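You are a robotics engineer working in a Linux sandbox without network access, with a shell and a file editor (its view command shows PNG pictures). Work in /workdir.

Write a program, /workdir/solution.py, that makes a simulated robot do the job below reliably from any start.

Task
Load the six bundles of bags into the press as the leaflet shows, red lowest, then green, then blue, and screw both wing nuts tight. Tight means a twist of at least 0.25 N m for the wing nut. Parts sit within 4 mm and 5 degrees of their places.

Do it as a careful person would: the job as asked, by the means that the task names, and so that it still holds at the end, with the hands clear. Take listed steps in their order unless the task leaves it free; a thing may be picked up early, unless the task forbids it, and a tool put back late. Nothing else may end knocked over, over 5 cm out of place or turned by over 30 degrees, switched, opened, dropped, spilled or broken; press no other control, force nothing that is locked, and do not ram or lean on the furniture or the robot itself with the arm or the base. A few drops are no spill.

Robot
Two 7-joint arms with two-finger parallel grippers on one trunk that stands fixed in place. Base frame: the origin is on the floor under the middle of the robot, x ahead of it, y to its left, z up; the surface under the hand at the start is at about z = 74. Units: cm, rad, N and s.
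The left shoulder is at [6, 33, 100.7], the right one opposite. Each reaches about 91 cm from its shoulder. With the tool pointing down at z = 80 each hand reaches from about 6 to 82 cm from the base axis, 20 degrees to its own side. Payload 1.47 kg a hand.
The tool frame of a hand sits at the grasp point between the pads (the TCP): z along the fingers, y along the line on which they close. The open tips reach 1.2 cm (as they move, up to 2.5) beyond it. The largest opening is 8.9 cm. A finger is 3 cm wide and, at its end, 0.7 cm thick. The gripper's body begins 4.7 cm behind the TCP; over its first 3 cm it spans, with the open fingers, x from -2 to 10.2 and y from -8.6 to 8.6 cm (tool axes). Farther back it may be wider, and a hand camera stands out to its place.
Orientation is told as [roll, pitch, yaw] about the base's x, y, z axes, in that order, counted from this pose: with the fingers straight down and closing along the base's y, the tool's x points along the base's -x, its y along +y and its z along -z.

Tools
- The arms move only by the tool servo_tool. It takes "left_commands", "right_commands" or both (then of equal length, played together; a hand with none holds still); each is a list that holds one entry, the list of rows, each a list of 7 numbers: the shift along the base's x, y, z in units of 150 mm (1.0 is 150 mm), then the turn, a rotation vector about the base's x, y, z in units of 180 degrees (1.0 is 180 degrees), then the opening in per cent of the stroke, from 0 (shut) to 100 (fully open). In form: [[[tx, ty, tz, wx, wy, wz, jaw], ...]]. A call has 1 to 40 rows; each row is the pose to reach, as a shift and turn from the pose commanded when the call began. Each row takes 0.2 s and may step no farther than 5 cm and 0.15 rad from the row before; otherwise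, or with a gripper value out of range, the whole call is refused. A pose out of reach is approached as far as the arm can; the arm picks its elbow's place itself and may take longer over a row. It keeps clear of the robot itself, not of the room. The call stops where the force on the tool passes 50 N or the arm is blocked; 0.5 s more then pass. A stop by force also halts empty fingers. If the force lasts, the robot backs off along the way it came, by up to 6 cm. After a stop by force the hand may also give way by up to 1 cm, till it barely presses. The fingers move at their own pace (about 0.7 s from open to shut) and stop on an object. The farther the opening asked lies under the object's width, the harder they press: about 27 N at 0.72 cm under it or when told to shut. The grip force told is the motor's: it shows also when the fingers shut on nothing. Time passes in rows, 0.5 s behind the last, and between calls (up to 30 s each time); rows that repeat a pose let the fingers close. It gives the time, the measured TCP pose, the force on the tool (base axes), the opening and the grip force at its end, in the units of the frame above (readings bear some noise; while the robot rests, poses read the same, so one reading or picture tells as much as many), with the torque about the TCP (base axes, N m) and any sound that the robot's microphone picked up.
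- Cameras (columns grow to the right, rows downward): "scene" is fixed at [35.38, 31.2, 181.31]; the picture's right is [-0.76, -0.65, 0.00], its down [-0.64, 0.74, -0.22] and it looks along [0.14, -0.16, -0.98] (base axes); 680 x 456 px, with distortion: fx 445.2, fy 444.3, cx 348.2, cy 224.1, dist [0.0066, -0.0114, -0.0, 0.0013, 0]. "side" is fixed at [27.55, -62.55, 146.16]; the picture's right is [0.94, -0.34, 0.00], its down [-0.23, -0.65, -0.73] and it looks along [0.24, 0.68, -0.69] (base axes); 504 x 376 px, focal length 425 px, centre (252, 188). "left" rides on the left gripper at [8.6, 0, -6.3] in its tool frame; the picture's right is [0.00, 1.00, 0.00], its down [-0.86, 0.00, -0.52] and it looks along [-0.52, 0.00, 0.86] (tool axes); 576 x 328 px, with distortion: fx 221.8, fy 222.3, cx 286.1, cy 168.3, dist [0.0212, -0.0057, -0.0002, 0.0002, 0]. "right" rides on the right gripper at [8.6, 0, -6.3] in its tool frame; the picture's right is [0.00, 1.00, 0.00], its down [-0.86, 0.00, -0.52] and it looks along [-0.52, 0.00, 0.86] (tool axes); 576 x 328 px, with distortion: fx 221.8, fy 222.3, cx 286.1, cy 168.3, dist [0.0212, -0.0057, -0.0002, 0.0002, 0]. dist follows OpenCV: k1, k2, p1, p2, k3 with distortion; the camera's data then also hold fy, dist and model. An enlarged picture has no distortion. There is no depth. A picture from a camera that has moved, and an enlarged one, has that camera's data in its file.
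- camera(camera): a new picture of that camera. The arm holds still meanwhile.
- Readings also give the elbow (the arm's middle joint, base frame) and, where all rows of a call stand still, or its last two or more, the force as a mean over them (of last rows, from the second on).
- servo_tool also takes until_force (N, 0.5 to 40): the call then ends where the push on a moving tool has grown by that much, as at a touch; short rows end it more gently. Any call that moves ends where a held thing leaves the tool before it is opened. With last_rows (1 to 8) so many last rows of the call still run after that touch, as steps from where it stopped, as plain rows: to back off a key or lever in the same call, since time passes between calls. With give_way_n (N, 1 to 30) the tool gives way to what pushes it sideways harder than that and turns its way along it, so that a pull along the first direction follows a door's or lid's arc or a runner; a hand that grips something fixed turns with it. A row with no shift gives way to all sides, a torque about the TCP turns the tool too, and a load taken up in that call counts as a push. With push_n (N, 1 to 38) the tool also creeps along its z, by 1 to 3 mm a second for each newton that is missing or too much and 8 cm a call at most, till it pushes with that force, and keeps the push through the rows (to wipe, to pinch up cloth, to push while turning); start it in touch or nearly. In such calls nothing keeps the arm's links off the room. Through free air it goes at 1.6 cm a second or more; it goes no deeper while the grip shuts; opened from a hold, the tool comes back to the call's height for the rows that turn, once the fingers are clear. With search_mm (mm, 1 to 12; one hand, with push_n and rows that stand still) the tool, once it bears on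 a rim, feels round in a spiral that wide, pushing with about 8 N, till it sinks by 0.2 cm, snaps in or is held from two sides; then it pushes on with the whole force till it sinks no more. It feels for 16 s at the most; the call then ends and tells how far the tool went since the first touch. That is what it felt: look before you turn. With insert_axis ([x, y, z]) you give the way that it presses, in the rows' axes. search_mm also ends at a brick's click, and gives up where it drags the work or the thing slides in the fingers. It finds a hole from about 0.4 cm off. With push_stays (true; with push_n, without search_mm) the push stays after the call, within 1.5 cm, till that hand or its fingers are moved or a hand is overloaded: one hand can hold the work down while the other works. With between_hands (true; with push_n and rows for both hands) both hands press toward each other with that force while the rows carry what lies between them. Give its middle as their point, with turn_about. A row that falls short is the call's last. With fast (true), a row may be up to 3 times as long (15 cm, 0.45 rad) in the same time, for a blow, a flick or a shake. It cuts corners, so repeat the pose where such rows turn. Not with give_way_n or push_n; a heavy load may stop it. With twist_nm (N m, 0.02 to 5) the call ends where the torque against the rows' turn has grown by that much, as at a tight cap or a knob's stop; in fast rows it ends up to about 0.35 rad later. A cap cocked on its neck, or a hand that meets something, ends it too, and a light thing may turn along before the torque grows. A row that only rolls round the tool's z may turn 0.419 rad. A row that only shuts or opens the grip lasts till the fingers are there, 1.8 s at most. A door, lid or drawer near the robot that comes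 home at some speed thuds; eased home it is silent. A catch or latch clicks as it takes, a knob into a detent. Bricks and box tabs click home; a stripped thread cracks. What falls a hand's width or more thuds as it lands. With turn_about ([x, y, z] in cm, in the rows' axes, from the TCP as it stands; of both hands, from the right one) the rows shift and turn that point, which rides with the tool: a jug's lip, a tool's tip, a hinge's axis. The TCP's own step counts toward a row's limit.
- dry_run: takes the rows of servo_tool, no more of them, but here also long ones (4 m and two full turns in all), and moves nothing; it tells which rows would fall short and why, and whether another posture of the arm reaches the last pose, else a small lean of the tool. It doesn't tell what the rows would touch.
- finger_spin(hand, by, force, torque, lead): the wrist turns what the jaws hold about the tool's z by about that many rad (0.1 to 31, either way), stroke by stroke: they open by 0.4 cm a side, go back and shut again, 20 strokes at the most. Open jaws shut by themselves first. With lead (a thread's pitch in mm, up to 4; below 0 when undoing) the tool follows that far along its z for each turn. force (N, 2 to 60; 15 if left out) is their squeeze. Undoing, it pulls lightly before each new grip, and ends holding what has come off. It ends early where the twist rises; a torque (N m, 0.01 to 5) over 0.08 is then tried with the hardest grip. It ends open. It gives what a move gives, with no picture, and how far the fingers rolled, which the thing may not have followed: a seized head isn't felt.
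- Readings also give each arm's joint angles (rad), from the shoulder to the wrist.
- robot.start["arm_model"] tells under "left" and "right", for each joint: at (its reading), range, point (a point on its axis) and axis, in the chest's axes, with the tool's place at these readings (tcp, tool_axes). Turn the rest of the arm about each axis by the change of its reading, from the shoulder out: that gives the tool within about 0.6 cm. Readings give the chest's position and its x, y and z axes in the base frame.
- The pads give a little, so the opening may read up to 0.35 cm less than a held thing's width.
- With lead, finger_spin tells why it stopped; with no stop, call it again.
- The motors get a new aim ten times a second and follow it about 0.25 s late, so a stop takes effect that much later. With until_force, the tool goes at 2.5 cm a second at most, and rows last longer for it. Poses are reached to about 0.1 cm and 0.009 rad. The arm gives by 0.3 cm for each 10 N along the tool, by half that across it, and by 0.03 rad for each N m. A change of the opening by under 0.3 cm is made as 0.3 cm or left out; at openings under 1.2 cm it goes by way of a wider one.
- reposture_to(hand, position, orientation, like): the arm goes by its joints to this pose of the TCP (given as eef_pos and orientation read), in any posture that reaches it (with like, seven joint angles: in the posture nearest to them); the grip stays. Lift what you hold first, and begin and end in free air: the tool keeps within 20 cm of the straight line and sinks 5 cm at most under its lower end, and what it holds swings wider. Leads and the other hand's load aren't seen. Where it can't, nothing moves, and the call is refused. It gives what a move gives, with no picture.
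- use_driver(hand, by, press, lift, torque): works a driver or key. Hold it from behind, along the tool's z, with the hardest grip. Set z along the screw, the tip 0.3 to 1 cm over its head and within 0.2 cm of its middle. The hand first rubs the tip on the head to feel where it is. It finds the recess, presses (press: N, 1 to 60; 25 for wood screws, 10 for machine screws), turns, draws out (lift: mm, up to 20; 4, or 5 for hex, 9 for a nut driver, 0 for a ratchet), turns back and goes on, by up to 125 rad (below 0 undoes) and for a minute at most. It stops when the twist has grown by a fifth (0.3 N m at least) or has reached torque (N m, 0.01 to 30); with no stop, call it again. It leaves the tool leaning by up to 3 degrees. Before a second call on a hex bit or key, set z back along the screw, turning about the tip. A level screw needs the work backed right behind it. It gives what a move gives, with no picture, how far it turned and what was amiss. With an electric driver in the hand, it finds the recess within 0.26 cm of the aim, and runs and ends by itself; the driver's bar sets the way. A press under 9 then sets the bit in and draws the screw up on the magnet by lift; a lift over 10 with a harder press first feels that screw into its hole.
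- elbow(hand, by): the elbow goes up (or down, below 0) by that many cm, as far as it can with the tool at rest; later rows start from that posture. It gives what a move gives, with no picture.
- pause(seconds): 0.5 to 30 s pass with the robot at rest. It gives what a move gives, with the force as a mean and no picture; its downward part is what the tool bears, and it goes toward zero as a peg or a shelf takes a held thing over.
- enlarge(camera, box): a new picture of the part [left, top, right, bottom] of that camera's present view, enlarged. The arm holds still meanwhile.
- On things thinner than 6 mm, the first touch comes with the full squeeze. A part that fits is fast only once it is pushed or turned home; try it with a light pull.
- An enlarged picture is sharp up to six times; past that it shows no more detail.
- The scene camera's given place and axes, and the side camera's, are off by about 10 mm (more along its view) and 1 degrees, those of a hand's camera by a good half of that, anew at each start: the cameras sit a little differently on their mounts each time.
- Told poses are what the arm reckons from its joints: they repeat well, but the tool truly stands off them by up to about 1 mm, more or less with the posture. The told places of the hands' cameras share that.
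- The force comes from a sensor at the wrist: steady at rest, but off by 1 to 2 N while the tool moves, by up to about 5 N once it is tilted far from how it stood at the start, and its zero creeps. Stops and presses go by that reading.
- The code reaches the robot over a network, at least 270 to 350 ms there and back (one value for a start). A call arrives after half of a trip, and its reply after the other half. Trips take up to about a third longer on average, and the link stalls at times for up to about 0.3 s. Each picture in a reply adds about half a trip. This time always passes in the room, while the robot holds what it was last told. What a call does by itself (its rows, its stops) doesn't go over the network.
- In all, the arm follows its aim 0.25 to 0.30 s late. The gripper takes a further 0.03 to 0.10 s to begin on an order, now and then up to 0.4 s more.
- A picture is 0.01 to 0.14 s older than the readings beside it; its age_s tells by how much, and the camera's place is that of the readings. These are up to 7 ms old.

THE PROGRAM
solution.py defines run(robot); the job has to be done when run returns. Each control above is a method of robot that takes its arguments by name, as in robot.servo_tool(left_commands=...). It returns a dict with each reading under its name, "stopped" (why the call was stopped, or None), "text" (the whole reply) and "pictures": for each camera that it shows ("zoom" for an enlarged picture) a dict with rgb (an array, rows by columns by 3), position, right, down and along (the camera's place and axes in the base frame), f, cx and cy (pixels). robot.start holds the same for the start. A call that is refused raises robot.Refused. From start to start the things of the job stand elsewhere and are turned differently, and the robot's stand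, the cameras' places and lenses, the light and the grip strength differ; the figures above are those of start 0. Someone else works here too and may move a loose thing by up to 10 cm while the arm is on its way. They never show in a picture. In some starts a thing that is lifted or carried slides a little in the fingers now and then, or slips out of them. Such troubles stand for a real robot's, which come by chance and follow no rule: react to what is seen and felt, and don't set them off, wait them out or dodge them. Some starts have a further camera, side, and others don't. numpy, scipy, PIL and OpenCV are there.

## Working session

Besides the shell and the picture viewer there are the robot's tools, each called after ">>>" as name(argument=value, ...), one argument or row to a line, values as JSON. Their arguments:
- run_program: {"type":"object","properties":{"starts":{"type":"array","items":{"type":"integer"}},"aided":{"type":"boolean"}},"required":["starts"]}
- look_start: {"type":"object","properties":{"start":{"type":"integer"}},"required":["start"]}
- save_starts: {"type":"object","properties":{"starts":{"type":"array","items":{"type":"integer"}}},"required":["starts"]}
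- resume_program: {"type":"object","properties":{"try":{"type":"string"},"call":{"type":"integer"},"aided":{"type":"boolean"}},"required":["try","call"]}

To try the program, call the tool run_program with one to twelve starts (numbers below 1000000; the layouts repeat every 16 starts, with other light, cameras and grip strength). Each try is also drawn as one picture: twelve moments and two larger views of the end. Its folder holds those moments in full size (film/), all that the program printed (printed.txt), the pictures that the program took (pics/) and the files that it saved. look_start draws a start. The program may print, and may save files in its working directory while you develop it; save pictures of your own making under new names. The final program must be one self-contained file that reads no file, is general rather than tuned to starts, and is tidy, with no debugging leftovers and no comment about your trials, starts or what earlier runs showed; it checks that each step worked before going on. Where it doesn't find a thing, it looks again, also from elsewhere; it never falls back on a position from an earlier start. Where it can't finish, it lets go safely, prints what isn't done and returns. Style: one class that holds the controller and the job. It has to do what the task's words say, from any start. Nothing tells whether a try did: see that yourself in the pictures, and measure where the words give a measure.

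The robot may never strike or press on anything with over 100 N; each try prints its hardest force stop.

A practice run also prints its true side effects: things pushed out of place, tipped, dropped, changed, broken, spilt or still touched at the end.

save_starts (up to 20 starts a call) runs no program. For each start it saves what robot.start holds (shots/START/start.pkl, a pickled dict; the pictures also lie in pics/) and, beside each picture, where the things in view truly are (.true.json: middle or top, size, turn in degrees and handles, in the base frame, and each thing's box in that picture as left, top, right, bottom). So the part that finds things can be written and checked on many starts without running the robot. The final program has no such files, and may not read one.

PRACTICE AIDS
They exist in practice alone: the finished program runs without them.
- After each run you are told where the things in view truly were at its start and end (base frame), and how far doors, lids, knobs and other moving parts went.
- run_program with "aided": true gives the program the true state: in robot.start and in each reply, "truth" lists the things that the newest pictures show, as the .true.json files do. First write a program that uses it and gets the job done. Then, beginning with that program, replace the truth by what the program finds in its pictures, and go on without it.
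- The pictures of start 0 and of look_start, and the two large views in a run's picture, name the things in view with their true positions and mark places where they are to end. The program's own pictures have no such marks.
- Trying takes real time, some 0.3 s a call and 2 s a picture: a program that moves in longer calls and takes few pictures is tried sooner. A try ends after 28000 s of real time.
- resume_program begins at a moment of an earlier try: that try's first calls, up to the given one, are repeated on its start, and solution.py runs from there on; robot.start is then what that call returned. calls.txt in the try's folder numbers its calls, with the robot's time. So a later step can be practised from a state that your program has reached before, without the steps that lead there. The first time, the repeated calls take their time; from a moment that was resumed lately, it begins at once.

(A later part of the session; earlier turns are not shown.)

>>> run_program(
  starts=[1020,1021,1022,1023,1024,1025,1026,1027,1028,1029,1030,1031],
)

```text
start 1020: the program ran to its end; ended at 1894 s after 808 calls; force stops 0; side effects: none; picture: runs/033_start1020/film.png
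truly, at the start (base frame, cm): press bed middle [64.5, 8.8, 83.1], turned -89.0 degrees; red banded bundle middle [65.1, 44.1, 75.1], turned -71.0 degrees; red banded bundle middle [56.6, -19.0, 75.1], turned -157.0 degrees; press board middle [46.7, 32.9, 74.8], turned 9.0 degrees; green banded bundle middle [58.3, -7.1, 75.1], turned -94.0 degrees; green banded bundle middle [65.0, 34.4, 75.1], turned -90.0 degrees; press board middle [41.8, -10.6, 74.8], turned -108.0 degrees; blue banded bundle middle [65.7, 27.5, 75.1], turned -94.0 degrees; blue banded bundle middle [56.8, -32.8, 75.1], turned -136.0 degrees; top board middle [39.1, 10.8, 75.1], turned -175.0 degrees; press beam middle [74.3, 34.1, 74.8], turned -91.0 degrees; rubber buffer middle [54.0, 16.2, 74.9], turned 70.0 degrees; rubber buffer middle [73.7, 2.3, 74.9], turned -85.0 degrees; washer middle [74.1, -4.7, 75.9], turned -90.0 degrees; washer middle [74.2, -10.7, 75.9], turned -90.0 degrees; wing nut middle [70.8, -26.2, 74.9], turned -137.0 degrees
truly, at the end (base frame, cm): press bed middle [64.4, 8.8, 83.1], turned -89.0 degrees; red banded bundle middle [64.6, 5.2, 77.1], turned -89.0 degrees; red banded bundle middle [64.4, 12.5, 77.1], turned -89.0 degrees; press board middle [64.4, 8.8, 81.9], turned 91.0 degrees; green banded bundle middle [64.3, 12.5, 80.0], turned -89.0 degrees; green banded bundle middle [64.5, 5.2, 80.0], turned -89.0 degrees; press board middle [64.4, 8.8, 79.0], turned 91.0 degrees; blue banded bundle middle [64.6, 5.3, 83.0], turned -89.0 degrees; blue banded bundle middle [64.4, 12.5, 82.9], turned -89.0 degrees; top board middle [64.5, 8.8, 85.2], turned 91.0 degrees; press beam middle [64.4, 8.8, 87.1], turned -89.0 degrees; rubber buffer middle [64.6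, 0.1, 88.9], turned 97.0 degrees; rubber buffer middle [64.2, 17.7, 88.8], turned 78.0 degrees; washer middle [64.3, 17.5, 89.8], turned -114.0 degrees; washer middle [64.6, 0.0, 89.9], turned -84.0 degrees; wing nut middle [64.3, 17.6, 91.2], turned 158.0 degrees
Trouble: a nut has rolled onto one wing.
Trouble: the nut has shifted in the fingers.
The press is loaded and both wing nuts are tight.

start 1021: the program ran to its end; ended at 2084 s after 869 calls; force stops 0; side effects: none; picture: runs/033_start1021/film.png
truly, at the start (base frame, cm): press bed middle [63.3, 4.5, 83.1], turned -92.0 degrees; red banded bundle middle [55.8, 32.3, 75.1], turned 169.0 degrees; red banded bundle middle [68.0, -23.0, 75.1], turned 5.0 degrees; press board middle [39.6, 28.8, 74.8], turned 42.0 degrees; green banded bundle middle [64.1, -11.3, 75.1], turned -98.0 degrees; green banded bundle middle [77.7, 38.9, 75.1], turned -5.0 degrees; press board middle [42.3, -25.2, 74.8], turned -138.0 degrees; blue banded bundle middle [66.2, 23.1, 75.1], turned -88.0 degrees; blue banded bundle middle [59.5, -32.2, 75.1], turned -171.0 degrees; top board middle [42.0, 3.2, 75.1], turned 79.0 degrees; press beam middle [74.7, 21.0, 74.8], turned -90.0 degrees; rubber buffer middle [58.2, -22.1, 74.9], turned 152.0 degrees; rubber buffer middle [74.8, -1.9, 74.9], turned -60.0 degrees; washer middle [74.6, -11.3, 75.9], turned -90.0 degrees; washer middle [74.6, -17.3, 75.9], turned -90.0 degrees; wing nut middle [82.9, -23.1, 74.9], turned -44.0 degrees
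truly, at the end (base frame, cm): press bed middle [63.3, 4.5, 83.1], turned -92.0 degrees; red banded bundle middle [63.5, 8.1, 77.1], turned 88.0 degrees; red banded bundle middle [63.2, 0.8, 77.1], turned -91.0 degrees; press board middle [63.3, 4.6, 81.9], turned 88.0 degrees; green banded bundle middle [63.5, 8.2, 80.0], turned 88.0 degrees; green banded bundle middle [63.3, 0.8, 80.0], turned -92.0 degrees; press board middle [63.4, 4.5, 79.0], turned 88.0 degrees; blue banded bundle middle [63.3, 0.9, 82.9], turned -92.0 degrees; blue banded bundle middle [63.4, 8.2, 83.0], turned -92.0 degrees; top board middle [63.3, 4.6, 85.2], turned 88.0 degrees; press beam middle [63.4, 4.5, 87.1], turned -92.0 degrees; rubber buffer middle [63.1, -4.4, 88.8], turned 48.0 degrees; rubber buffer middle [63.7, 13.3, 88.9], turned -47.0 degrees; washer middle [63.6, 13.3, 89.9], turned -131.0 degrees; washer middle [63.1, -4.3, 89.9], turned -86.0 degrees; wing nut middle [63.0, -4.3, 91.2], turned -27.0 degrees
Trouble: stopped in row 7 (left hand): the held thing left the tool; the commanded pose is now the measured one.
Trouble: the buffer does not go down to its place.
Trouble: the nut has shifted in the fingers.
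Trouble: stopped in row 2 (right hand): the held thing left the tool; the commanded pose is now the measured one.
Trouble: the nut is not as it was.
Trouble: stopped in row 2 (right hand): the held thing left the tool; the commanded pose is now the measured one.
Trouble: stopped (right hand): the held thing left the tool; the commanded pose is now the measured one.
The press is loaded and both wing nuts are tight.

start 1022: the program ran to its end; ended at 1677 s after 729 calls; force stops 0; side effects: none; picture: runs/033_start1022/film.png
truly, at the start (base frame, cm): press bed middle [60.6, 15.9, 83.1], turned -96.0 degrees; red banded bundle middle [67.7, 48.4, 75.1], turned -65.0 degrees; red banded bundle middle [64.1, -12.5, 75.1], turned -82.0 degrees; press board middle [47.6, 42.9, 74.8], turned -86.0 degrees; green banded bundle middle [65.0, -1.4, 75.1], turned -84.0 degrees; green banded bundle middle [67.1, 40.0, 75.1], turned -90.0 degrees; press board middle [44.2, -10.6, 74.8], turned 173.0 degrees; blue banded bundle middle [62.4, 33.1, 75.1], turned -88.0 degrees; blue banded bundle middle [53.1, -28.0, 75.1], turned 170.0 degrees; top board middle [42.0, 14.7, 75.1], turned -103.0 degrees; press beam middle [85.1, 45.9, 74.8], turned 21.0 degrees; rubber buffer middle [75.4, 25.1, 74.9], turned -17.0 degrees; rubber buffer middle [53.6, 0.3, 74.9], turned -142.0 degrees; washer middle [73.5, -0.5, 75.9], turned -90.0 degrees; washer middle [73.5, -6.5, 75.9], turned -90.0 degrees; wing nut middle [75.4, -30.7, 74.9], turned -177.0 degrees
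truly, at the end (base frame, cm): press bed middle [60.6, 15.9, 83.1], turned -96.0 degrees; red banded bundle middle [61.0, 19.5, 77.1], turned -96.0 degrees; red banded bundle middle [60.2, 12.4, 77.1], turned -96.0 degrees; press board middle [60.5, 15.8, 81.9], turned -96.0 degrees; green banded bundle middle [60.9, 19.5, 80.0], turned -96.0 degrees; green banded bundle middle [60.2, 12.2, 80.0], turned -96.0 degrees; press board middle [60.6, 15.8, 79.0], turned -96.0 degrees; blue banded bundle middle [60.9, 19.4, 83.0], turned -96.0 degrees; blue banded bundle middle [60.0, 12.1, 83.0], turned -96.0 degrees; top board middle [60.5, 15.8, 85.2], turned -96.0 degrees; press beam middle [60.5, 15.9, 87.2], turned 83.0 degrees; rubber buffer middle [61.5, 24.7, 88.8], turned -174.0 degrees; rubber buffer middle [59.5, 7.1, 88.9], turned 147.0 degrees; washer middle [61.5, 24.7, 89.9], turned -115.0 degrees; washer middle [59.5, 7.2, 89.9], turned -70.0 degrees; wing nut middle [59.6, 7.1, 91.3], turned 57.0 degrees
Trouble: stopped in row 3 (left hand): the held thing left the tool; the commanded pose is now the measured one.
Trouble: stopped in row 5 (left hand): the held thing left the tool; the commanded pose is now the measured one.
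Trouble: stopped (left hand): the held thing left the tool; the commanded pose is now the measured one.
Trouble: stopped (left hand): the held thing left the tool; the commanded pose is now the measured one.
Trouble: the beam has shifted in the fingers.
The press is loaded and both wing nuts are tight.

start 1023: the program ran to its end; ended at 1837 s after 762 calls; force stops 0; side effects: none; picture: runs/033_start1023/film.png
truly, at the start (base frame, cm): press bed middle [64.3, 4.5, 83.1], turned -85.0 degrees; red banded bundle middle [65.3, 36.4, 75.1], turned -87.0 degrees; red banded bundle middle [77.7, -44.4, 75.1], turned 54.0 degrees; press board middle [38.0, 27.1, 74.8], turned -37.0 degrees; green banded bundle middle [62.9, -12.5, 75.1], turned -79.0 degrees; green banded bundle middle [61.8, 28.7, 75.1], turned -98.0 degrees; press board middle [44.3, -13.1, 74.8], turned 29.0 degrees; blue banded bundle middle [63.3, 21.2, 75.1], turned -86.0 degrees; blue banded bundle middle [82.5, -28.3, 75.1], turned -12.0 degrees; top board middle [41.9, 7.3, 75.1], turned -15.0 degrees; press beam middle [83.1, 37.7, 74.8], turned -23.0 degrees; rubber buffer middle [74.9, 26.7, 74.9], turned 87.0 degrees; rubber buffer middle [74.3, -4.1, 74.9], turned -88.0 degrees; washer middle [74.1, -11.8, 75.9], turned -89.0 degrees; washer middle [74.3, -17.8, 75.9], turned -89.0 degrees; wing nut middle [50.5, -31.1, 74.9], turned -12.0 degrees
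truly, at the end (base frame, cm): press bed middle [64.3, 4.5, 83.1], turned -85.0 degrees; red banded bundle middle [64.7, 0.8, 77.1], turned -86.0 degrees; red banded bundle middle [64.1, 8.2, 77.1], turned 94.0 degrees; press board middle [64.2, 4.5, 81.9], turned 95.0 degrees; green banded bundle middle [64.6, 0.9, 80.0], turned -85.0 degrees; green banded bundle middle [63.9, 8.2, 80.0], turned 95.0 degrees; press board middle [64.3, 4.5, 79.0], turned 95.0 degrees; blue banded bundle middle [64.6, 0.9, 83.0], turned 95.0 degrees; blue banded bundle middle [63.9, 8.0, 83.0], turned -85.0 degrees; top board middle [64.3, 4.4, 85.2], turned -85.0 degrees; press beam middle [64.4, 4.4, 87.2], turned -85.0 degrees; rubber buffer middle [65.1, -4.2, 88.9], turned 43.0 degrees; rubber buffer middle [63.5, 13.3, 88.8], turned 151.0 degrees; washer middle [63.5, 13.3, 89.9], turned -125.0 degrees; washer middle [65.1, -4.3, 89.9], turned -77.0 degrees; wing nut middle [63.6, 13.3, 91.2], turned -26.0 degrees
Trouble: the blue bundle is not as it was.
Trouble: there is no way to fetch a blue bundle.
The press is loaded and both wing nuts are tight.

start 1024: the program ran to its end; ended at 2725 s after 1152 calls; force stops 0; side effects: none; picture: runs/033_start1024/film.png
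truly, at the start (base frame, cm): press bed middle [63.4, 10.9, 83.1], turned -85.0 degrees; red banded bundle middle [62.8, 47.6, 75.1], turned 90.0 degrees; red banded bundle middle [59.4, -16.8, 75.1], turned 83.0 degrees; press board middle [43.3, 35.3, 74.8], turned 105.0 degrees; green banded bundle middle [60.2, -7.4, 75.1], turned -109.0 degrees; green banded bundle middle [59.5, 36.5, 75.1], turned -46.0 degrees; press board middle [36.0, -20.0, 74.8], turned 129.0 degrees; blue banded bundle middle [63.6, 26.4, 75.1], turned -93.0 degrees; blue banded bundle middle [67.3, -26.2, 75.1], turned 0.0 degrees; top board middle [40.8, 10.2, 75.1], turned -126.0 degrees; press beam middle [74.3, 35.8, 74.8], turned -92.0 degrees; rubber buffer middle [73.9, 17.6, 74.9], turned 142.0 degrees; rubber buffer middle [73.7, 8.2, 74.9], turned 12.0 degrees; washer middle [74.6, -6.3, 75.9], turned -90.0 degrees; washer middle [74.6, -12.3, 75.9], turned -90.0 degrees; wing nut middle [84.9, -7.7, 74.9], turned 64.0 degrees
truly, at the end (base frame, cm): press bed middle [63.4, 10.9, 83.1], turned -85.0 degrees; red banded bundle middle [63.1, 14.6, 77.1], turned -85.0 degrees; red banded bundle middle [63.8, 7.2, 77.1], turned 94.0 degrees; press board middle [63.4, 11.0, 79.0], turned 95.0 degrees; green banded bundle middle [63.7, 7.5, 80.0], turned -85.0 degrees; green banded bundle middle [63.1, 14.5, 80.0], turned -86.0 degrees; press board middle [63.3, 11.0, 81.9], turned -85.0 degrees; blue banded bundle middle [63.6, 7.4, 83.0], turned -85.0 degrees; blue banded bundle middle [63.0, 14.7, 83.0], turned 94.0 degrees; top board middle [63.4, 10.8, 85.2], turned -85.0 degrees; press beam middle [63.3, 11.0, 87.2], turned -85.0 degrees; rubber buffer middle [64.1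, 2.1, 88.9], turned -3.0 degrees; rubber buffer middle [62.6, 19.7, 88.8], turned -140.0 degrees; washer middle [62.6, 19.7, 89.9], turned -124.0 degrees; washer middle [64.1, 2.2, 89.9], turned -98.0 degrees; wing nut middle [62.7, 19.7, 91.2], turned -114.0 degrees
Trouble: the top board does not go down to its place.
Trouble: the top board has shifted in the fingers.
Trouble: the top board has shifted in the fingers.
Trouble: stopped in row 5 (left hand): the held thing left the tool; the commanded pose is now the measured one.
Trouble: stopped in row 5 (left hand): the held thing left the tool; the commanded pose is now the measured one.
Trouble: the buffer can't be made out in the fingers.
Trouble: the buffer can't be made out in the fingers.
Trouble: stopped in row 2 (right hand): the held thing left the tool; the commanded pose is now the measured one.
Trouble: a nut has rolled onto one wing.
Trouble: stopped in row 1 (right hand): the held thing left the tool; the commanded pose is now the measured one.
Trouble: stopped in row 2 (right hand): the held thing left the tool; the commanded pose is now the measured one.
Trouble: the nut did not slide along.
Trouble: the nut has shifted in the fingers.
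The press is loaded and both wing nuts are tight.

start 1025: the program ran to its end; ended at 1626 s after 733 calls; force stops 0; side effects: none; picture: runs/033_start1025/film.png
truly, at the start (base frame, cm): press bed middle [64.5, 4.2, 83.1], turned -90.0 degrees; red banded bundle middle [62.0, 36.4, 75.1], turned -85.0 degrees; red banded bundle middle [84.5, -28.6, 75.1], turned 66.0 degrees; press board middle [42.2, 35.5, 74.8], turned 129.0 degrees; green banded bundle middle [74.7, 8.0, 75.1], turned -178.0 degrees; green banded bundle middle [64.5, 26.4, 75.1], turned -8.0 degrees; press board middle [37.5, -16.9, 74.8], turned -48.0 degrees; blue banded bundle middle [63.2, 44.2, 75.1], turned 90.0 degrees; blue banded bundle middle [63.2, -34.2, 75.1], turned -96.0 degrees; top board middle [42.7, 14.1, 75.1], turned 12.0 degrees; press beam middle [74.1, 28.3, 74.8], turned -89.0 degrees; rubber buffer middle [47.5, 0.2, 74.9], turned 123.0 degrees; rubber buffer middle [62.3, -21.2, 74.9], turned 19.0 degrees; washer middle [74.9, -10.3, 75.9], turned -91.0 degrees; washer middle [74.7, -16.3, 75.9], turned -91.0 degrees; wing nut middle [54.7, -10.6, 74.9], turned 112.0 degrees
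truly, at the end (base frame, cm): press bed middle [64.5, 4.2, 83.1], turned -90.0 degrees; red banded bundle middle [64.4, 0.6, 77.1], turned 90.0 degrees; red banded bundle middle [64.5, 7.8, 77.1], turned 90.0 degrees; press board middle [64.6, 4.1, 79.0], turned 90.0 degrees; green banded bundle middle [64.5, 7.6, 80.0], turned 90.0 degrees; green banded bundle middle [64.6, 0.4, 80.0], turned 90.0 degrees; press board middle [64.5, 4.2, 81.9], turned 90.0 degrees; blue banded bundle middle [64.6, 0.6, 83.0], turned 91.0 degrees; blue banded bundle middle [64.5, 7.9, 83.0], turned -90.0 degrees; top board middle [64.5, 4.3, 85.2], turned -90.0 degrees; press beam middle [64.6, 4.2, 87.2], turned -90.0 degrees; rubber buffer middle [64.5, 13.0, 88.9], turned -106.0 degrees; rubber buffer middle [64.5, -4.6, 88.8], turned -79.0 degrees; washer middle [64.5, 13.1, 89.9], turned -117.0 degrees; washer middle [64.6, -4.6, 89.9], turned -64.0 degrees; wing nut middle [64.5, -4.6, 91.3], turned 41.0 degrees
Trouble: stopped in row 7 (left hand): the held thing left the tool; the commanded pose is now the measured one.
Trouble: the green bundle does not go down to its place.
The press is loaded and both wing nuts are tight.

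start 1026: the program ran to its end; ended at 1831 s after 776 calls; force stops 0; side effects: none; picture: runs/033_start1026/film.png
truly, at the start (base frame, cm): press bed middle [63.9, 15.6, 83.1], turned -97.0 degrees; red banded bundle middle [65.4, 51.2, 75.1], turned -68.0 degrees; red banded bundle middle [88.3, -29.7, 75.1], turned -41.0 degrees; press board middle [41.9, 45.0, 74.8], turned 170.0 degrees; green banded bundle middle [59.5, -7.0, 75.1], turned -73.0 degrees; green banded bundle middle [62.5, 40.3, 75.1], turned 135.0 degrees; press board middle [41.7, -14.2, 74.8], turned 129.0 degrees; blue banded bundle middle [64.5, 31.2, 75.1], turned -90.0 degrees; blue banded bundle middle [62.8, -21.2, 75.1], turned -6.0 degrees; top board middle [45.5, 20.6, 75.1], turned -119.0 degrees; press beam middle [75.0, 39.8, 74.8], turned -85.0 degrees; rubber buffer middle [74.9, 22.1, 74.9], turned 128.0 degrees; rubber buffer middle [75.9, 7.3, 74.9], turned 25.0 degrees; washer middle [73.1, 0.0, 75.9], turned -87.0 degrees; washer middle [73.4, -6.0, 75.9], turned -87.0 degrees; wing nut middle [51.7, 2.5, 74.9], turned -51.0 degrees
truly, at the end (base frame, cm): press bed middle [63.8, 15.6, 83.1], turned -97.0 degrees; red banded bundle middle [64.4, 19.2, 77.1], turned -97.0 degrees; red banded bundle middle [63.4, 12.1, 77.1], turned -97.0 degrees; press board middle [63.8, 15.6, 79.0], turned -97.0 degrees; green banded bundle middle [63.4, 12.0, 80.0], turned -97.0 degrees; green banded bundle middle [64.3, 19.2, 80.0], turned 83.0 degrees; press board middle [63.8, 15.7, 81.9], turned -97.0 degrees; blue banded bundle middle [63.4, 12.2, 82.9], turned 83.0 degrees; blue banded bundle middle [64.4, 19.4, 83.0], turned 83.0 degrees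; top board middle [63.9, 15.6, 85.2], turned -97.0 degrees; press beam middle [63.9, 15.6, 87.1], turned 82.0 degrees; rubber buffer middle [64.9, 24.3, 88.9], turned 91.0 degrees; rubber buffer middle [62.8, 6.9, 88.8], turned 20.0 degrees; washer middle [65.0, 24.4, 89.9], turned -118.0 degrees; washer middle [62.7, 6.9, 89.9], turned -71.0 degrees; wing nut middle [65.0, 24.3, 91.3], turned 44.0 degrees
Trouble: the red bundle is not as it was.
Trouble: stopped in row 8 (left hand): the held thing left the tool; the commanded pose is now the measured one.
Trouble: stopped in row 5 (right hand): the held thing left the tool; the commanded pose is now the measured one.
Trouble: the buffer has shifted in the fingers.
The press is loaded and both wing nuts are tight.

start 1027: the program ran to its end; ended at 1801 s after 776 calls; force stops 0; side effects: none; picture: runs/033_start1027/film.png
truly, at the start (base frame, cm): press bed middle [64.1, 1.1, 83.1], turned -93.0 degrees; red banded bundle middle [63.5, 42.3, 75.1], turned -100.0 degrees; red banded bundle middle [83.8, -41.1, 75.1], turned -37.0 degrees; press board middle [45.0, 32.2, 74.8], turned 63.0 degrees; green banded bundle middle [56.1, -40.2, 75.1], turned 100.0 degrees; green banded bundle middle [63.0, 32.9, 75.1], turned -111.0 degrees; press board middle [36.7, -18.4, 74.8], turned -1.0 degrees; blue banded bundle middle [68.1, 22.5, 75.1], turned 64.0 degrees; blue banded bundle middle [60.1, -17.4, 75.1], turned -171.0 degrees; top board middle [50.8, 4.2, 75.1], turned -90.0 degrees; press beam middle [82.2, 33.9, 74.8], turned 63.0 degrees; rubber buffer middle [59.7, 17.9, 74.9], turned -94.0 degrees; rubber buffer middle [37.2, 4.1, 74.9], turned 25.0 degrees; washer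 middle [74.6, -11.3, 75.9], turned -90.0 degrees; washer middle [74.6, -17.3, 75.9], turned -90.0 degrees; wing nut middle [58.5, -29.8, 74.9], turned 102.0 degrees
truly, at the end (base frame, cm): press bed middle [64.1, 1.1, 83.1], turned -93.0 degrees; red banded bundle middle [64.0, -2.5, 77.1], turned 86.0 degrees; red banded bundle middle [64.4, 4.8, 77.1], turned -93.0 degrees; press board middle [64.2, 1.2, 81.9], turned 87.0 degrees; green banded bundle middle [64.0, -2.5, 80.0], turned -93.0 degrees; green banded bundle middle [64.3, 4.8, 80.0], turned -93.0 degrees; press board middle [64.2, 1.1, 79.0], turned 87.0 degrees; blue banded bundle middle [64.0, -2.4, 83.0], turned 87.0 degrees; blue banded bundle middle [64.4, 4.9, 83.0], turned 87.0 degrees; top board middle [64.2, 1.2, 85.2], turned -93.0 degrees; press beam middle [64.2, 1.1, 87.2], turned -94.0 degrees; rubber buffer middle [63.7, -7.6, 88.9], turned -12.0 degrees; rubber buffer middle [64.7, 9.9, 88.8], turned 142.0 degrees; washer middle [63.6, -7.7, 89.9], turned -99.0 degrees; washer middle [64.7, 9.9, 89.9], turned -46.0 degrees; wing nut middle [64.7, 9.9, 91.3], turned -4.0 degrees
Trouble: stopped in row 5 (left hand): the held thing left the tool; the commanded pose is now the measured one.
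Trouble: the buffer is not as it was.
Trouble: a nut has rolled onto one wing.
The press is loaded and both wing nuts are tight.

start 1028: the program ran to its end; ended at 1789 s after 751 calls; force stops 0; side effects: none; picture: runs/033_start1028/film.png
truly, at the start (base frame, cm): press bed middle [61.1, 3.1, 83.1], turned -95.0 degrees; red banded bundle middle [62.7, 40.6, 75.1], turned -54.0 degrees; red banded bundle middle [64.5, -20.8, 75.1], turned -90.0 degrees; press board middle [35.8, 23.7, 74.8], turned 60.0 degrees; green banded bundle middle [84.0, -30.5, 75.1], turned 158.0 degrees; green banded bundle middle [60.0, 29.2, 75.1], turned -103.0 degrees; press board middle [39.1, -19.5, 74.8], turned -171.0 degrees; blue banded bundle middle [61.8, 20.1, 75.1], turned -88.0 degrees; blue banded bundle middle [74.4, -38.7, 75.1], turned -178.0 degrees; top board middle [37.8, -0.3, 75.1], turned 27.0 degrees; press beam middle [73.4, 34.4, 74.8], turned -89.0 degrees; rubber buffer middle [84.6, 31.4, 74.9], turned 9.0 degrees; rubber buffer middle [73.2, 8.6, 74.9], turned -118.0 degrees; washer middle [73.0, -9.0, 75.9], turned -88.0 degrees; washer middle [73.2, -15.0, 75.9], turned -88.0 degrees; wing nut middle [62.8, -27.1, 74.9], turned -38.0 degrees
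truly, at the end (base frame, cm): press bed middle [61.1, 3.1, 83.1], turned -95.0 degrees; red banded bundle middle [61.4, 6.8, 77.1], turned -95.0 degrees; red banded bundle middle [60.9, -0.5, 77.1], turned -95.0 degrees; press board middle [61.1, 3.2, 81.9], turned 85.0 degrees; green banded bundle middle [61.3, 6.8, 80.0], turned 85.0 degrees; press board middle [61.0, 3.1, 79.0], turned -95.0 degrees; blue banded bundle middle [60.8, -0.5, 83.0], turned 85.0 degrees; blue banded bundle middle [61.4, 6.8, 83.0], turned 86.0 degrees; top board middle [61.1, 3.1, 85.2], turned 85.0 degrees; press beam middle [61.1, 3.1, 87.2], turned 85.0 degrees; rubber buffer middle [61.7, 12.0, 88.9], turned 83.0 degrees; rubber buffer middle [60.4, -5.6, 88.9], turned -97.0 degrees; washer middle [61.8, 12.0, 89.9], turned -176.0 degrees; washer middle [60.4, -5.7, 89.9], turned -90.0 degrees; wing nut middle [61.8, 11.9, 91.3], turned 104.0 degrees; wing nut middle [60.4, -5.7, 91.3], turned 154.0 degrees
Trouble: the nut does not go down to its place.
Trouble: a nut has rolled onto one wing.
The press is loaded and both wing nuts are tight.

start 1029: the program ran to its end; ended at 4319 s after 1080 calls; force stops 0; side effects: none; picture: runs/033_start1029/film.png
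truly, at the start (base frame, cm): press bed middle [62.0, 3.7, 83.1], turned -90.0 degrees; red banded bundle middle [62.6, 38.1, 75.1], turned -79.0 degrees; red banded bundle middle [66.0, -21.0, 75.1], turned -98.0 degrees; press board middle [39.9, 28.6, 74.8], turned -122.0 degrees; green banded bundle middle [62.1, -12.6, 75.1], turned -100.0 degrees; green banded bundle middle [64.5, 29.8, 75.1], turned -87.0 degrees; press board middle [42.4, -21.2, 74.8], turned -151.0 degrees; blue banded bundle middle [62.5, 20.7, 75.1], turned 64.0 degrees; blue banded bundle middle [62.5, -29.4, 75.1], turned -78.0 degrees; top board middle [44.8, 3.1, 75.1], turned -75.0 degrees; press beam middle [74.8, 29.9, 74.8], turned -95.0 degrees; rubber buffer middle [72.4, 4.9, 74.9], turned 152.0 degrees; rubber buffer middle [72.5, -1.5, 74.9], turned -103.0 degrees; washer middle [74.6, -11.3, 75.9], turned -90.0 degrees; washer middle [74.6, -17.3, 75.9], turned -90.0 degrees; wing nut middle [64.8, -41.6, 74.9], turned 21.0 degrees
truly, at the end (base frame, cm): press bed middle [62.0, 3.7, 83.1], turned -90.0 degrees; red banded bundle middle [62.1, 0.1, 77.1], turned -90.0 degrees; red banded bundle middle [62.1, 7.3, 77.1], turned -90.0 degrees; press board middle [62.1, 3.8, 82.0], turned -90.0 degrees; green banded bundle middle [62.2, 7.3, 80.1], turned 90.0 degrees; green banded bundle middle [62.2, 0.0, 80.1], turned -90.0 degrees; press board middle [62.1, 3.6, 79.0], turned 90.0 degrees; blue banded bundle middle [62.1, 0.1, 83.1], turned 90.0 degrees; blue banded bundle middle [62.0, 7.5, 83.1], turned -90.0 degrees; top board middle [62.1, 3.6, 85.3], turned 90.0 degrees; press beam middle [62.1, 3.6, 87.3], turned 90.0 degrees; rubber buffer middle [62.0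, 12.4, 89.0], turned 127.0 degrees; rubber buffer middle [62.1, -5.1, 89.0], turned -82.0 degrees; washer middle [62.1, -5.1, 90.0], turned -150.0 degrees; washer middle [62.0, 12.4, 90.0], turned -129.0 degrees; wing nut middle [62.1, -5.1, 92.2], turned 156.0 degrees
Trouble: stopped in row 5 (right hand): the held thing left the tool; the commanded pose is now the measured one.
Trouble: stopped in row 6 (left hand): the held thing left the tool; the commanded pose is now the measured one.
Trouble: the blue bundle has shifted in the fingers.
Trouble: stopped in row 7 (right hand): the held thing left the tool; the commanded pose is now the measured one.
Trouble: a nut has rolled onto one wing.
Trouble: the nut is not in the fingers.
Trouble: there is no way to fetch a nut.
Trouble: the nut is not as it was.
Trouble: there is no way to fetch a nut.
Trouble: the nut is not as it was.
Trouble: the nut is not as it was.
Trouble: there is no way to fetch a nut.
Trouble: there is no way to fetch a nut.
Trouble: the nut is not as it was.
Trouble: there is no way to fetch a nut.
Trouble: the nut is not as it was.
Trouble: there is no way to fetch a nut.
Trouble: the nut is not as it was.
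Trouble: there is no way to fetch a nut.
Trouble: the nut is not as it was.
Trouble: the nut is not as it was.
Trouble: the nut is not as it was.
Trouble: the nut is not as it was.
Trouble: there is no way to fetch a nut.
Trouble: there is no way to fetch a nut.
Trouble: there is no way to fetch a nut.
Trouble: the nut is not as it was.
Trouble: a nut is missing.
Trouble: there is no way to fetch a nut.
Trouble: the nut is not as it was.
Trouble: the nut is not as it was.
Trouble: there is no way to fetch a nut.
Trouble: the nut is not as it was.
Trouble: the nut is not as it was.
Giving up, as the nut is not as it was. Not done: loading the nut layer, tightening the wing nuts.

start 1030: the program ran to its end; ended at 1575 s after 698 calls; force stops 0; side effects: none; picture: runs/033_start1030/film.png
truly, at the start (base frame, cm): press bed middle [64.2, 5.7, 83.1], turned -90.0 degrees; red banded bundle middle [60.0, 38.8, 75.1], turned -30.0 degrees; red banded bundle middle [65.4, -22.6, 75.1], turned -91.0 degrees; press board middle [40.1, 28.0, 74.8], turned -45.0 degrees; green banded bundle middle [57.1, -14.6, 75.1], turned -97.0 degrees; green banded bundle middle [59.1, 28.7, 75.1], turned -94.0 degrees; press board middle [36.9, -23.3, 74.8], turned -103.0 degrees; blue banded bundle middle [63.9, 20.8, 75.1], turned -93.0 degrees; blue banded bundle middle [72.8, -41.1, 75.1], turned 180.0 degrees; top board middle [43.0, -1.1, 75.1], turned -174.0 degrees; press beam middle [73.8, 32.8, 74.8], turned -95.0 degrees; rubber buffer middle [74.9, 5.2, 74.9], turned -54.0 degrees; rubber buffer middle [89.3, -22.5, 74.9], turned 1.0 degrees; washer middle [73.9, -8.3, 75.9], turned -86.0 degrees; washer middle [74.3, -14.3, 75.9], turned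 -86.0 degrees; wing nut middle [49.0, -29.2, 74.9], turned 42.0 degrees
truly, at the end (base frame, cm): press bed middle [64.2, 5.7, 83.1], turned -90.0 degrees; red banded bundle middle [64.2, 9.4, 77.1], turned -91.0 degrees; red banded bundle middle [64.2, 2.1, 77.1], turned -90.0 degrees; press board middle [64.2, 5.7, 79.0], turned -90.0 degrees; green banded bundle middle [64.3, 2.0, 80.0], turned -90.0 degrees; green banded bundle middle [64.2, 9.3, 80.0], turned 90.0 degrees; press board middle [64.2, 5.7, 81.9], turned 90.0 degrees; blue banded bundle middle [64.2, 2.1, 82.9], turned -90.0 degrees; blue banded bundle middle [64.2, 9.4, 83.0], turned -90.0 degrees; top board middle [64.3, 5.7, 85.2], turned 90.0 degrees; press beam middle [64.3, 5.7, 87.1], turned 90.0 degrees; rubber buffer middle [64.3, 14.6, 88.9], turned -168.0 degrees; rubber buffer middle [64.1, -3.0, 88.8], turned 74.0 degrees; washer middle [64.4, 14.5, 89.9], turned -152.0 degrees; washer middle [64.2, -3.1, 89.8], turned -83.0 degrees; wing nut middle [64.3, 14.5, 91.3], turned 117.0 degrees
The press is loaded and both wing nuts are tight.

start 1031: the program ran to its end; ended at 1689 s after 710 calls; force stops 0; side effects: none; picture: runs/033_start1031/film.png
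truly, at the start (base frame, cm): press bed middle [64.9, 4.2, 83.1], turned -92.0 degrees; red banded bundle middle [85.3, 39.0, 75.1], turned 120.0 degrees; red banded bundle middle [64.8, -12.2, 75.1], turned -109.0 degrees; press board middle [42.4, 26.3, 74.8], turned -151.0 degrees; green banded bundle middle [88.6, -29.4, 75.1], turned 7.0 degrees; green banded bundle middle [65.3, 41.3, 75.1], turned 109.0 degrees; press board middle [47.6, -20.5, 74.8], turned 92.0 degrees; blue banded bundle middle [62.7, 24.6, 75.1], turned -90.0 degrees; blue banded bundle middle [64.6, -26.3, 75.1], turned -51.0 degrees; top board middle [48.0, 3.8, 75.1], turned -93.0 degrees; press beam middle [74.2, 29.2, 74.8], turned -90.0 degrees; rubber buffer middle [60.7, 33.5, 74.9], turned 180.0 degrees; rubber buffer middle [76.1, -1.9, 74.9], turned -75.0 degrees; washer middle [74.6, -11.3, 75.9], turned -90.0 degrees; washer middle [74.6, -17.3, 75.9], turned -90.0 degrees; wing nut middle [63.7, -36.6, 74.9], turned 27.0 degrees
truly, at the end (base frame, cm): press bed middle [64.9, 4.2, 83.1], turned -92.0 degrees; red banded bundle middle [64.8, 0.5, 77.1], turned 88.0 degrees; red banded bundle middle [65.1, 7.8, 77.1], turned -92.0 degrees; press board middle [64.9, 4.3, 79.0], turned 88.0 degrees; green banded bundle middle [65.0, 7.9, 80.0], turned 88.0 degrees; green banded bundle middle [64.7, 0.8, 80.0], turned 88.0 degrees; press board middle [64.8, 4.2, 81.9], turned -92.0 degrees; blue banded bundle middle [64.7, 0.6, 83.0], turned -92.0 degrees; blue banded bundle middle [65.0, 7.8, 82.9], turned -92.0 degrees; top board middle [64.8, 4.3, 85.2], turned -92.0 degrees; press beam middle [64.8, 4.2, 87.1], turned -92.0 degrees; rubber buffer middle [64.5,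 -4.6, 88.9], turned 35.0 degrees; rubber buffer middle [65.1, 13.1, 88.8], turned 139.0 degrees; washer middle [65.1, 13.1, 89.8], turned -93.0 degrees; washer middle [64.5, -4.6, 89.9], turned -50.0 degrees; wing nut middle [64.5, -4.6, 91.3], turned -152.0 degrees
The press is loaded and both wing nuts are tight.
```

```bash
cd /workdir; cmp solution.py /tmp/sol_033.py && cmp solution.py runs/033_start1020/solution.py && echo same; ls runs/033_start1029/film | tr '\n' ' '; ls runs/033_start1029/pics | wc -l; cat dev/mo.py dev/mp.py; python -c "
from PIL import Image;import glob
for f in sorted(glob.glob('runs/033_start1020/film/*'))[-3:]: print(f,Image.open(f).size)
print(Image.open('runs/033_start1020/film.png').size)"
```

```text
same
00_0s.png 01_65s.png 02_232s.png 03_366s.png 04_692s.png 05_1063s.png 06_1464s.png 07_1825s.png 08_2524s.png 09_3116s.png 10_4061s.png 11_4319s.png 552
import sys,glob,cv2,numpy as np,json
# mo.py run call0 call1 [cols]: the pictures taken between two calls
run=sys.argv[1]; c0,c1=int(sys.argv[2]),int(sys.argv[3]); cols=int(sys.argv[4]) if len(sys.argv)>4 else 4; W=1400//cols
calls=[l.split() for l in open(f'/workdir/runs/{run}/calls.txt')]
shots=[c for c in calls if c[3] in('camera','enlarge')]
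pics=sorted([f for f in glob.glob(f'/workdir/runs/{run}/pics/*.png') if not f.split('/')[-1].startswith('000')],key=lambda f:int(f.split('/')[-1].split('_')[0]))
assert len(shots)==len(pics),(len(shots),len(pics))
ims=[]
for c,f in zip(shots,pics):
    if c0<=int(c[0])<=c1:
        im=cv2.imread(f); im=cv2.resize(im,(W,W*328//576),interpolation=cv2.INTER_AREA); cv2.putText(im,f'c{c[0]} '+f.split('/')[-1][:-4]+f' {c[1]}s',(3,14),0,0.5,(0,255,255),1); ims.append(im)
ims=ims[::max(1,-(-len(ims)//24))]
H=ims[0].shape[0]; M=np.zeros((-(-len(ims)//cols)*H,cols*W,3),np.uint8)
for k,i in enumerate(ims): M[k//cols*H:k//cols*H+H,k%cols*W:k%cols*W+W]=i
cv2.imwrite(sys.argv[5] if len(sys.argv)>5 else '/tmp/a.png',M)
import sys,glob,cv2,numpy as np
run=sys.argv[1]; ims=[]
for n in sys.argv[2:]:
    f=glob.glob(f'/workdir/runs/{run}/pics/{int(n):03d}_*.png')[0]; im=cv2.resize(cv2.imread(f),(576,328)); cv2.putText(im,f.split('/')[-1][:-4],(3,14),0,0.5,(0,255,255),1); ims.append(im)
cols=2 if len(ims)<7 else 3
M=np.zeros((-(-len(ims)//cols)*328,cols*576,3),np.uint8)
for k,i in enumerate(ims): M[k//cols*328:k//cols*328+328,k%cols*576:k%cols*576+576]=i
cv2.imwrite('/tmp/a.png',M if cols==2 else cv2.resize(M,None,fx=.85,fy=.85,interpolation=cv2.INTER_AREA))
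runs/033_start1020/film/09_1337s.png (640, 400)
runs/033_start1020/film/10_1644s.png (640, 400)
runs/033_start1020/film/11_1894s.png (640, 400)
(1280, 1000)
```

View /workdir/runs/033_start1029/film.png

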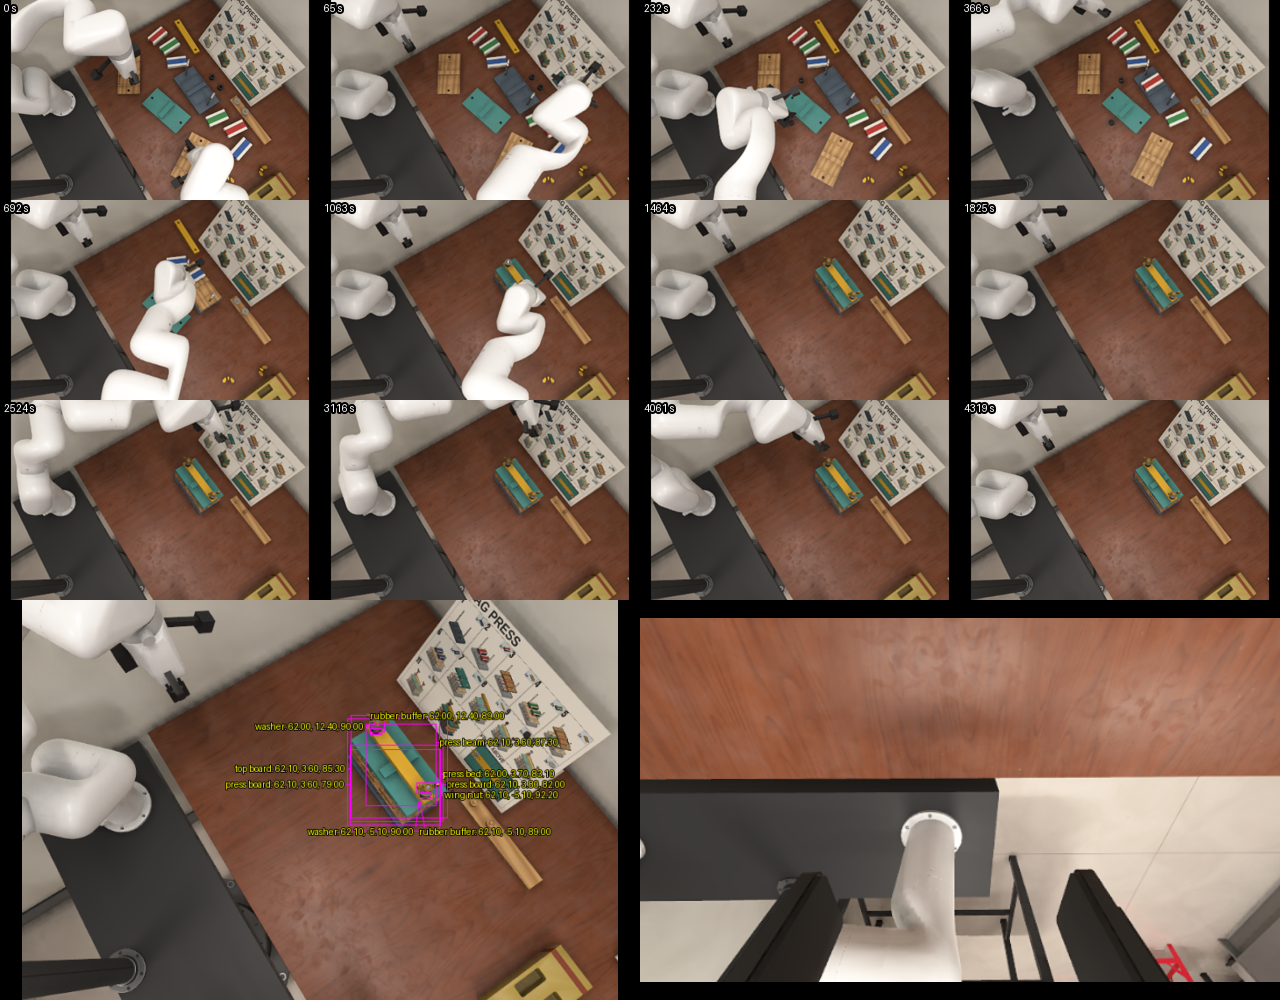

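```bash
cd /workdir; awk '$2>1230 && $2<1520' runs/033_start1029/calls.txt | awk '{printf "%s:%s:%s ",$1,$2,substr($4,1,4)}'; echo; a=$(awk '$2>1280{print $1; exit}' runs/033_start1029/calls.txt); b=$(awk '$2>1500{print $1; exit}' runs/033_start1029/calls.txt); python dev/mo.py 033_start1029 $a $b 4
python - <<'EOF'
import cv2,numpy as np,glob
ims=[]
for s in range(1020,1032):
    im=cv2.imread(sorted(glob.glob(f'/workdir/runs/033_start{s}/film/*'))[-1])
    hsv=cv2.cvtColor(im,cv2.COLOR_BGR2HSV); m=((hsv[...,0]>75)&(hsv[...,0]<100)&(hsv[...,1]>90)&(hsv[...,2]>50)).astype(np.uint8)
    m=cv2.dilate(m,np.ones((15,15),np.uint8)); n,l,st,c=cv2.connectedComponentsWithStats(m); k=1+st[1:,4].argmax(); x,y=c[k].astype(int)
    im=cv2.copyMakeBorder(im,90,90,90,90,0)[y:y+170,x:x+180]; im=cv2.resize(im,None,fx=2,fy=2,interpolation=cv2.INTER_CUBIC); cv2.putText(im,str(s),(3,18),0,0.7,(0,255,255),2); ims.append(im)
cv2.imwrite('/tmp/b.png',np.vstack([np.hstack(ims[i:i+4]) for i in (0,4,8)]))
EOF
```

```text
542:1231.1:serv 543:1233.0:serv 544:1235.1:serv 545:1237.5:serv 546:1242.0:repo 547:1244.5:repo 548:1246.0:serv 549:1248.8:repo 550:1252.0:serv 551:1252.3:enla 552:1254.2:serv 553:1258.2:serv 554:1258.6:enla 555:1260.8:paus 556:1263.2:serv 557:1265.7:serv 558:1267.3:serv 559:1269.3:repo 560:1269.6:came 561:1285.8:serv 562:1287.9:repo 563:1290.3:serv 564:1290.7:enla 565:1292.6:serv 566:1296.8:serv 567:1297.2:enla 568:1299.0:serv 569:1301.3:serv 570:1303.3:serv 571:1305.8:serv 572:1308.5:repo 573:1310.9:repo 574:1311.3:enla 575:1313.5:serv 576:1313.8:enla 577:1315.6:serv 578:1320.1:serv 579:1321.9:paus 580:1323.4:serv 581:1325.3:serv 582:1327.1:serv 583:1328.8:serv 584:1330.8:repo 585:1332.4:repo 586:1334.4:repo 587:1334.8:came 588:1366.8:paus 589:1368.2:repo 590:1368.5:came 591:1384.4:repo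 592:1386.1:serv 593:1388.9:repo 594:1390.8:repo 595:1391.2:came 596:1408.8:repo 597:1411.1:repo 598:1411.4:came 599:1428.7:repo 600:1430.4:serv 601:1433.1:repo 602:1434.9:repo 603:1437.4:serv 604:1437.7:enla 605:1445.0:paus 606:1447.5:serv 607:1449.3:serv 608:1454.8:repo 609:1455.2:came 610:1464.4:repo 611:1466.3:repo 612:1469.0:repo 613:1469.3:came 614:1485.8:repo 615:1488.5:repo 616:1491.0:repo 617:1491.3:came 618:1507.0:repo 619:1507.4:came 
```

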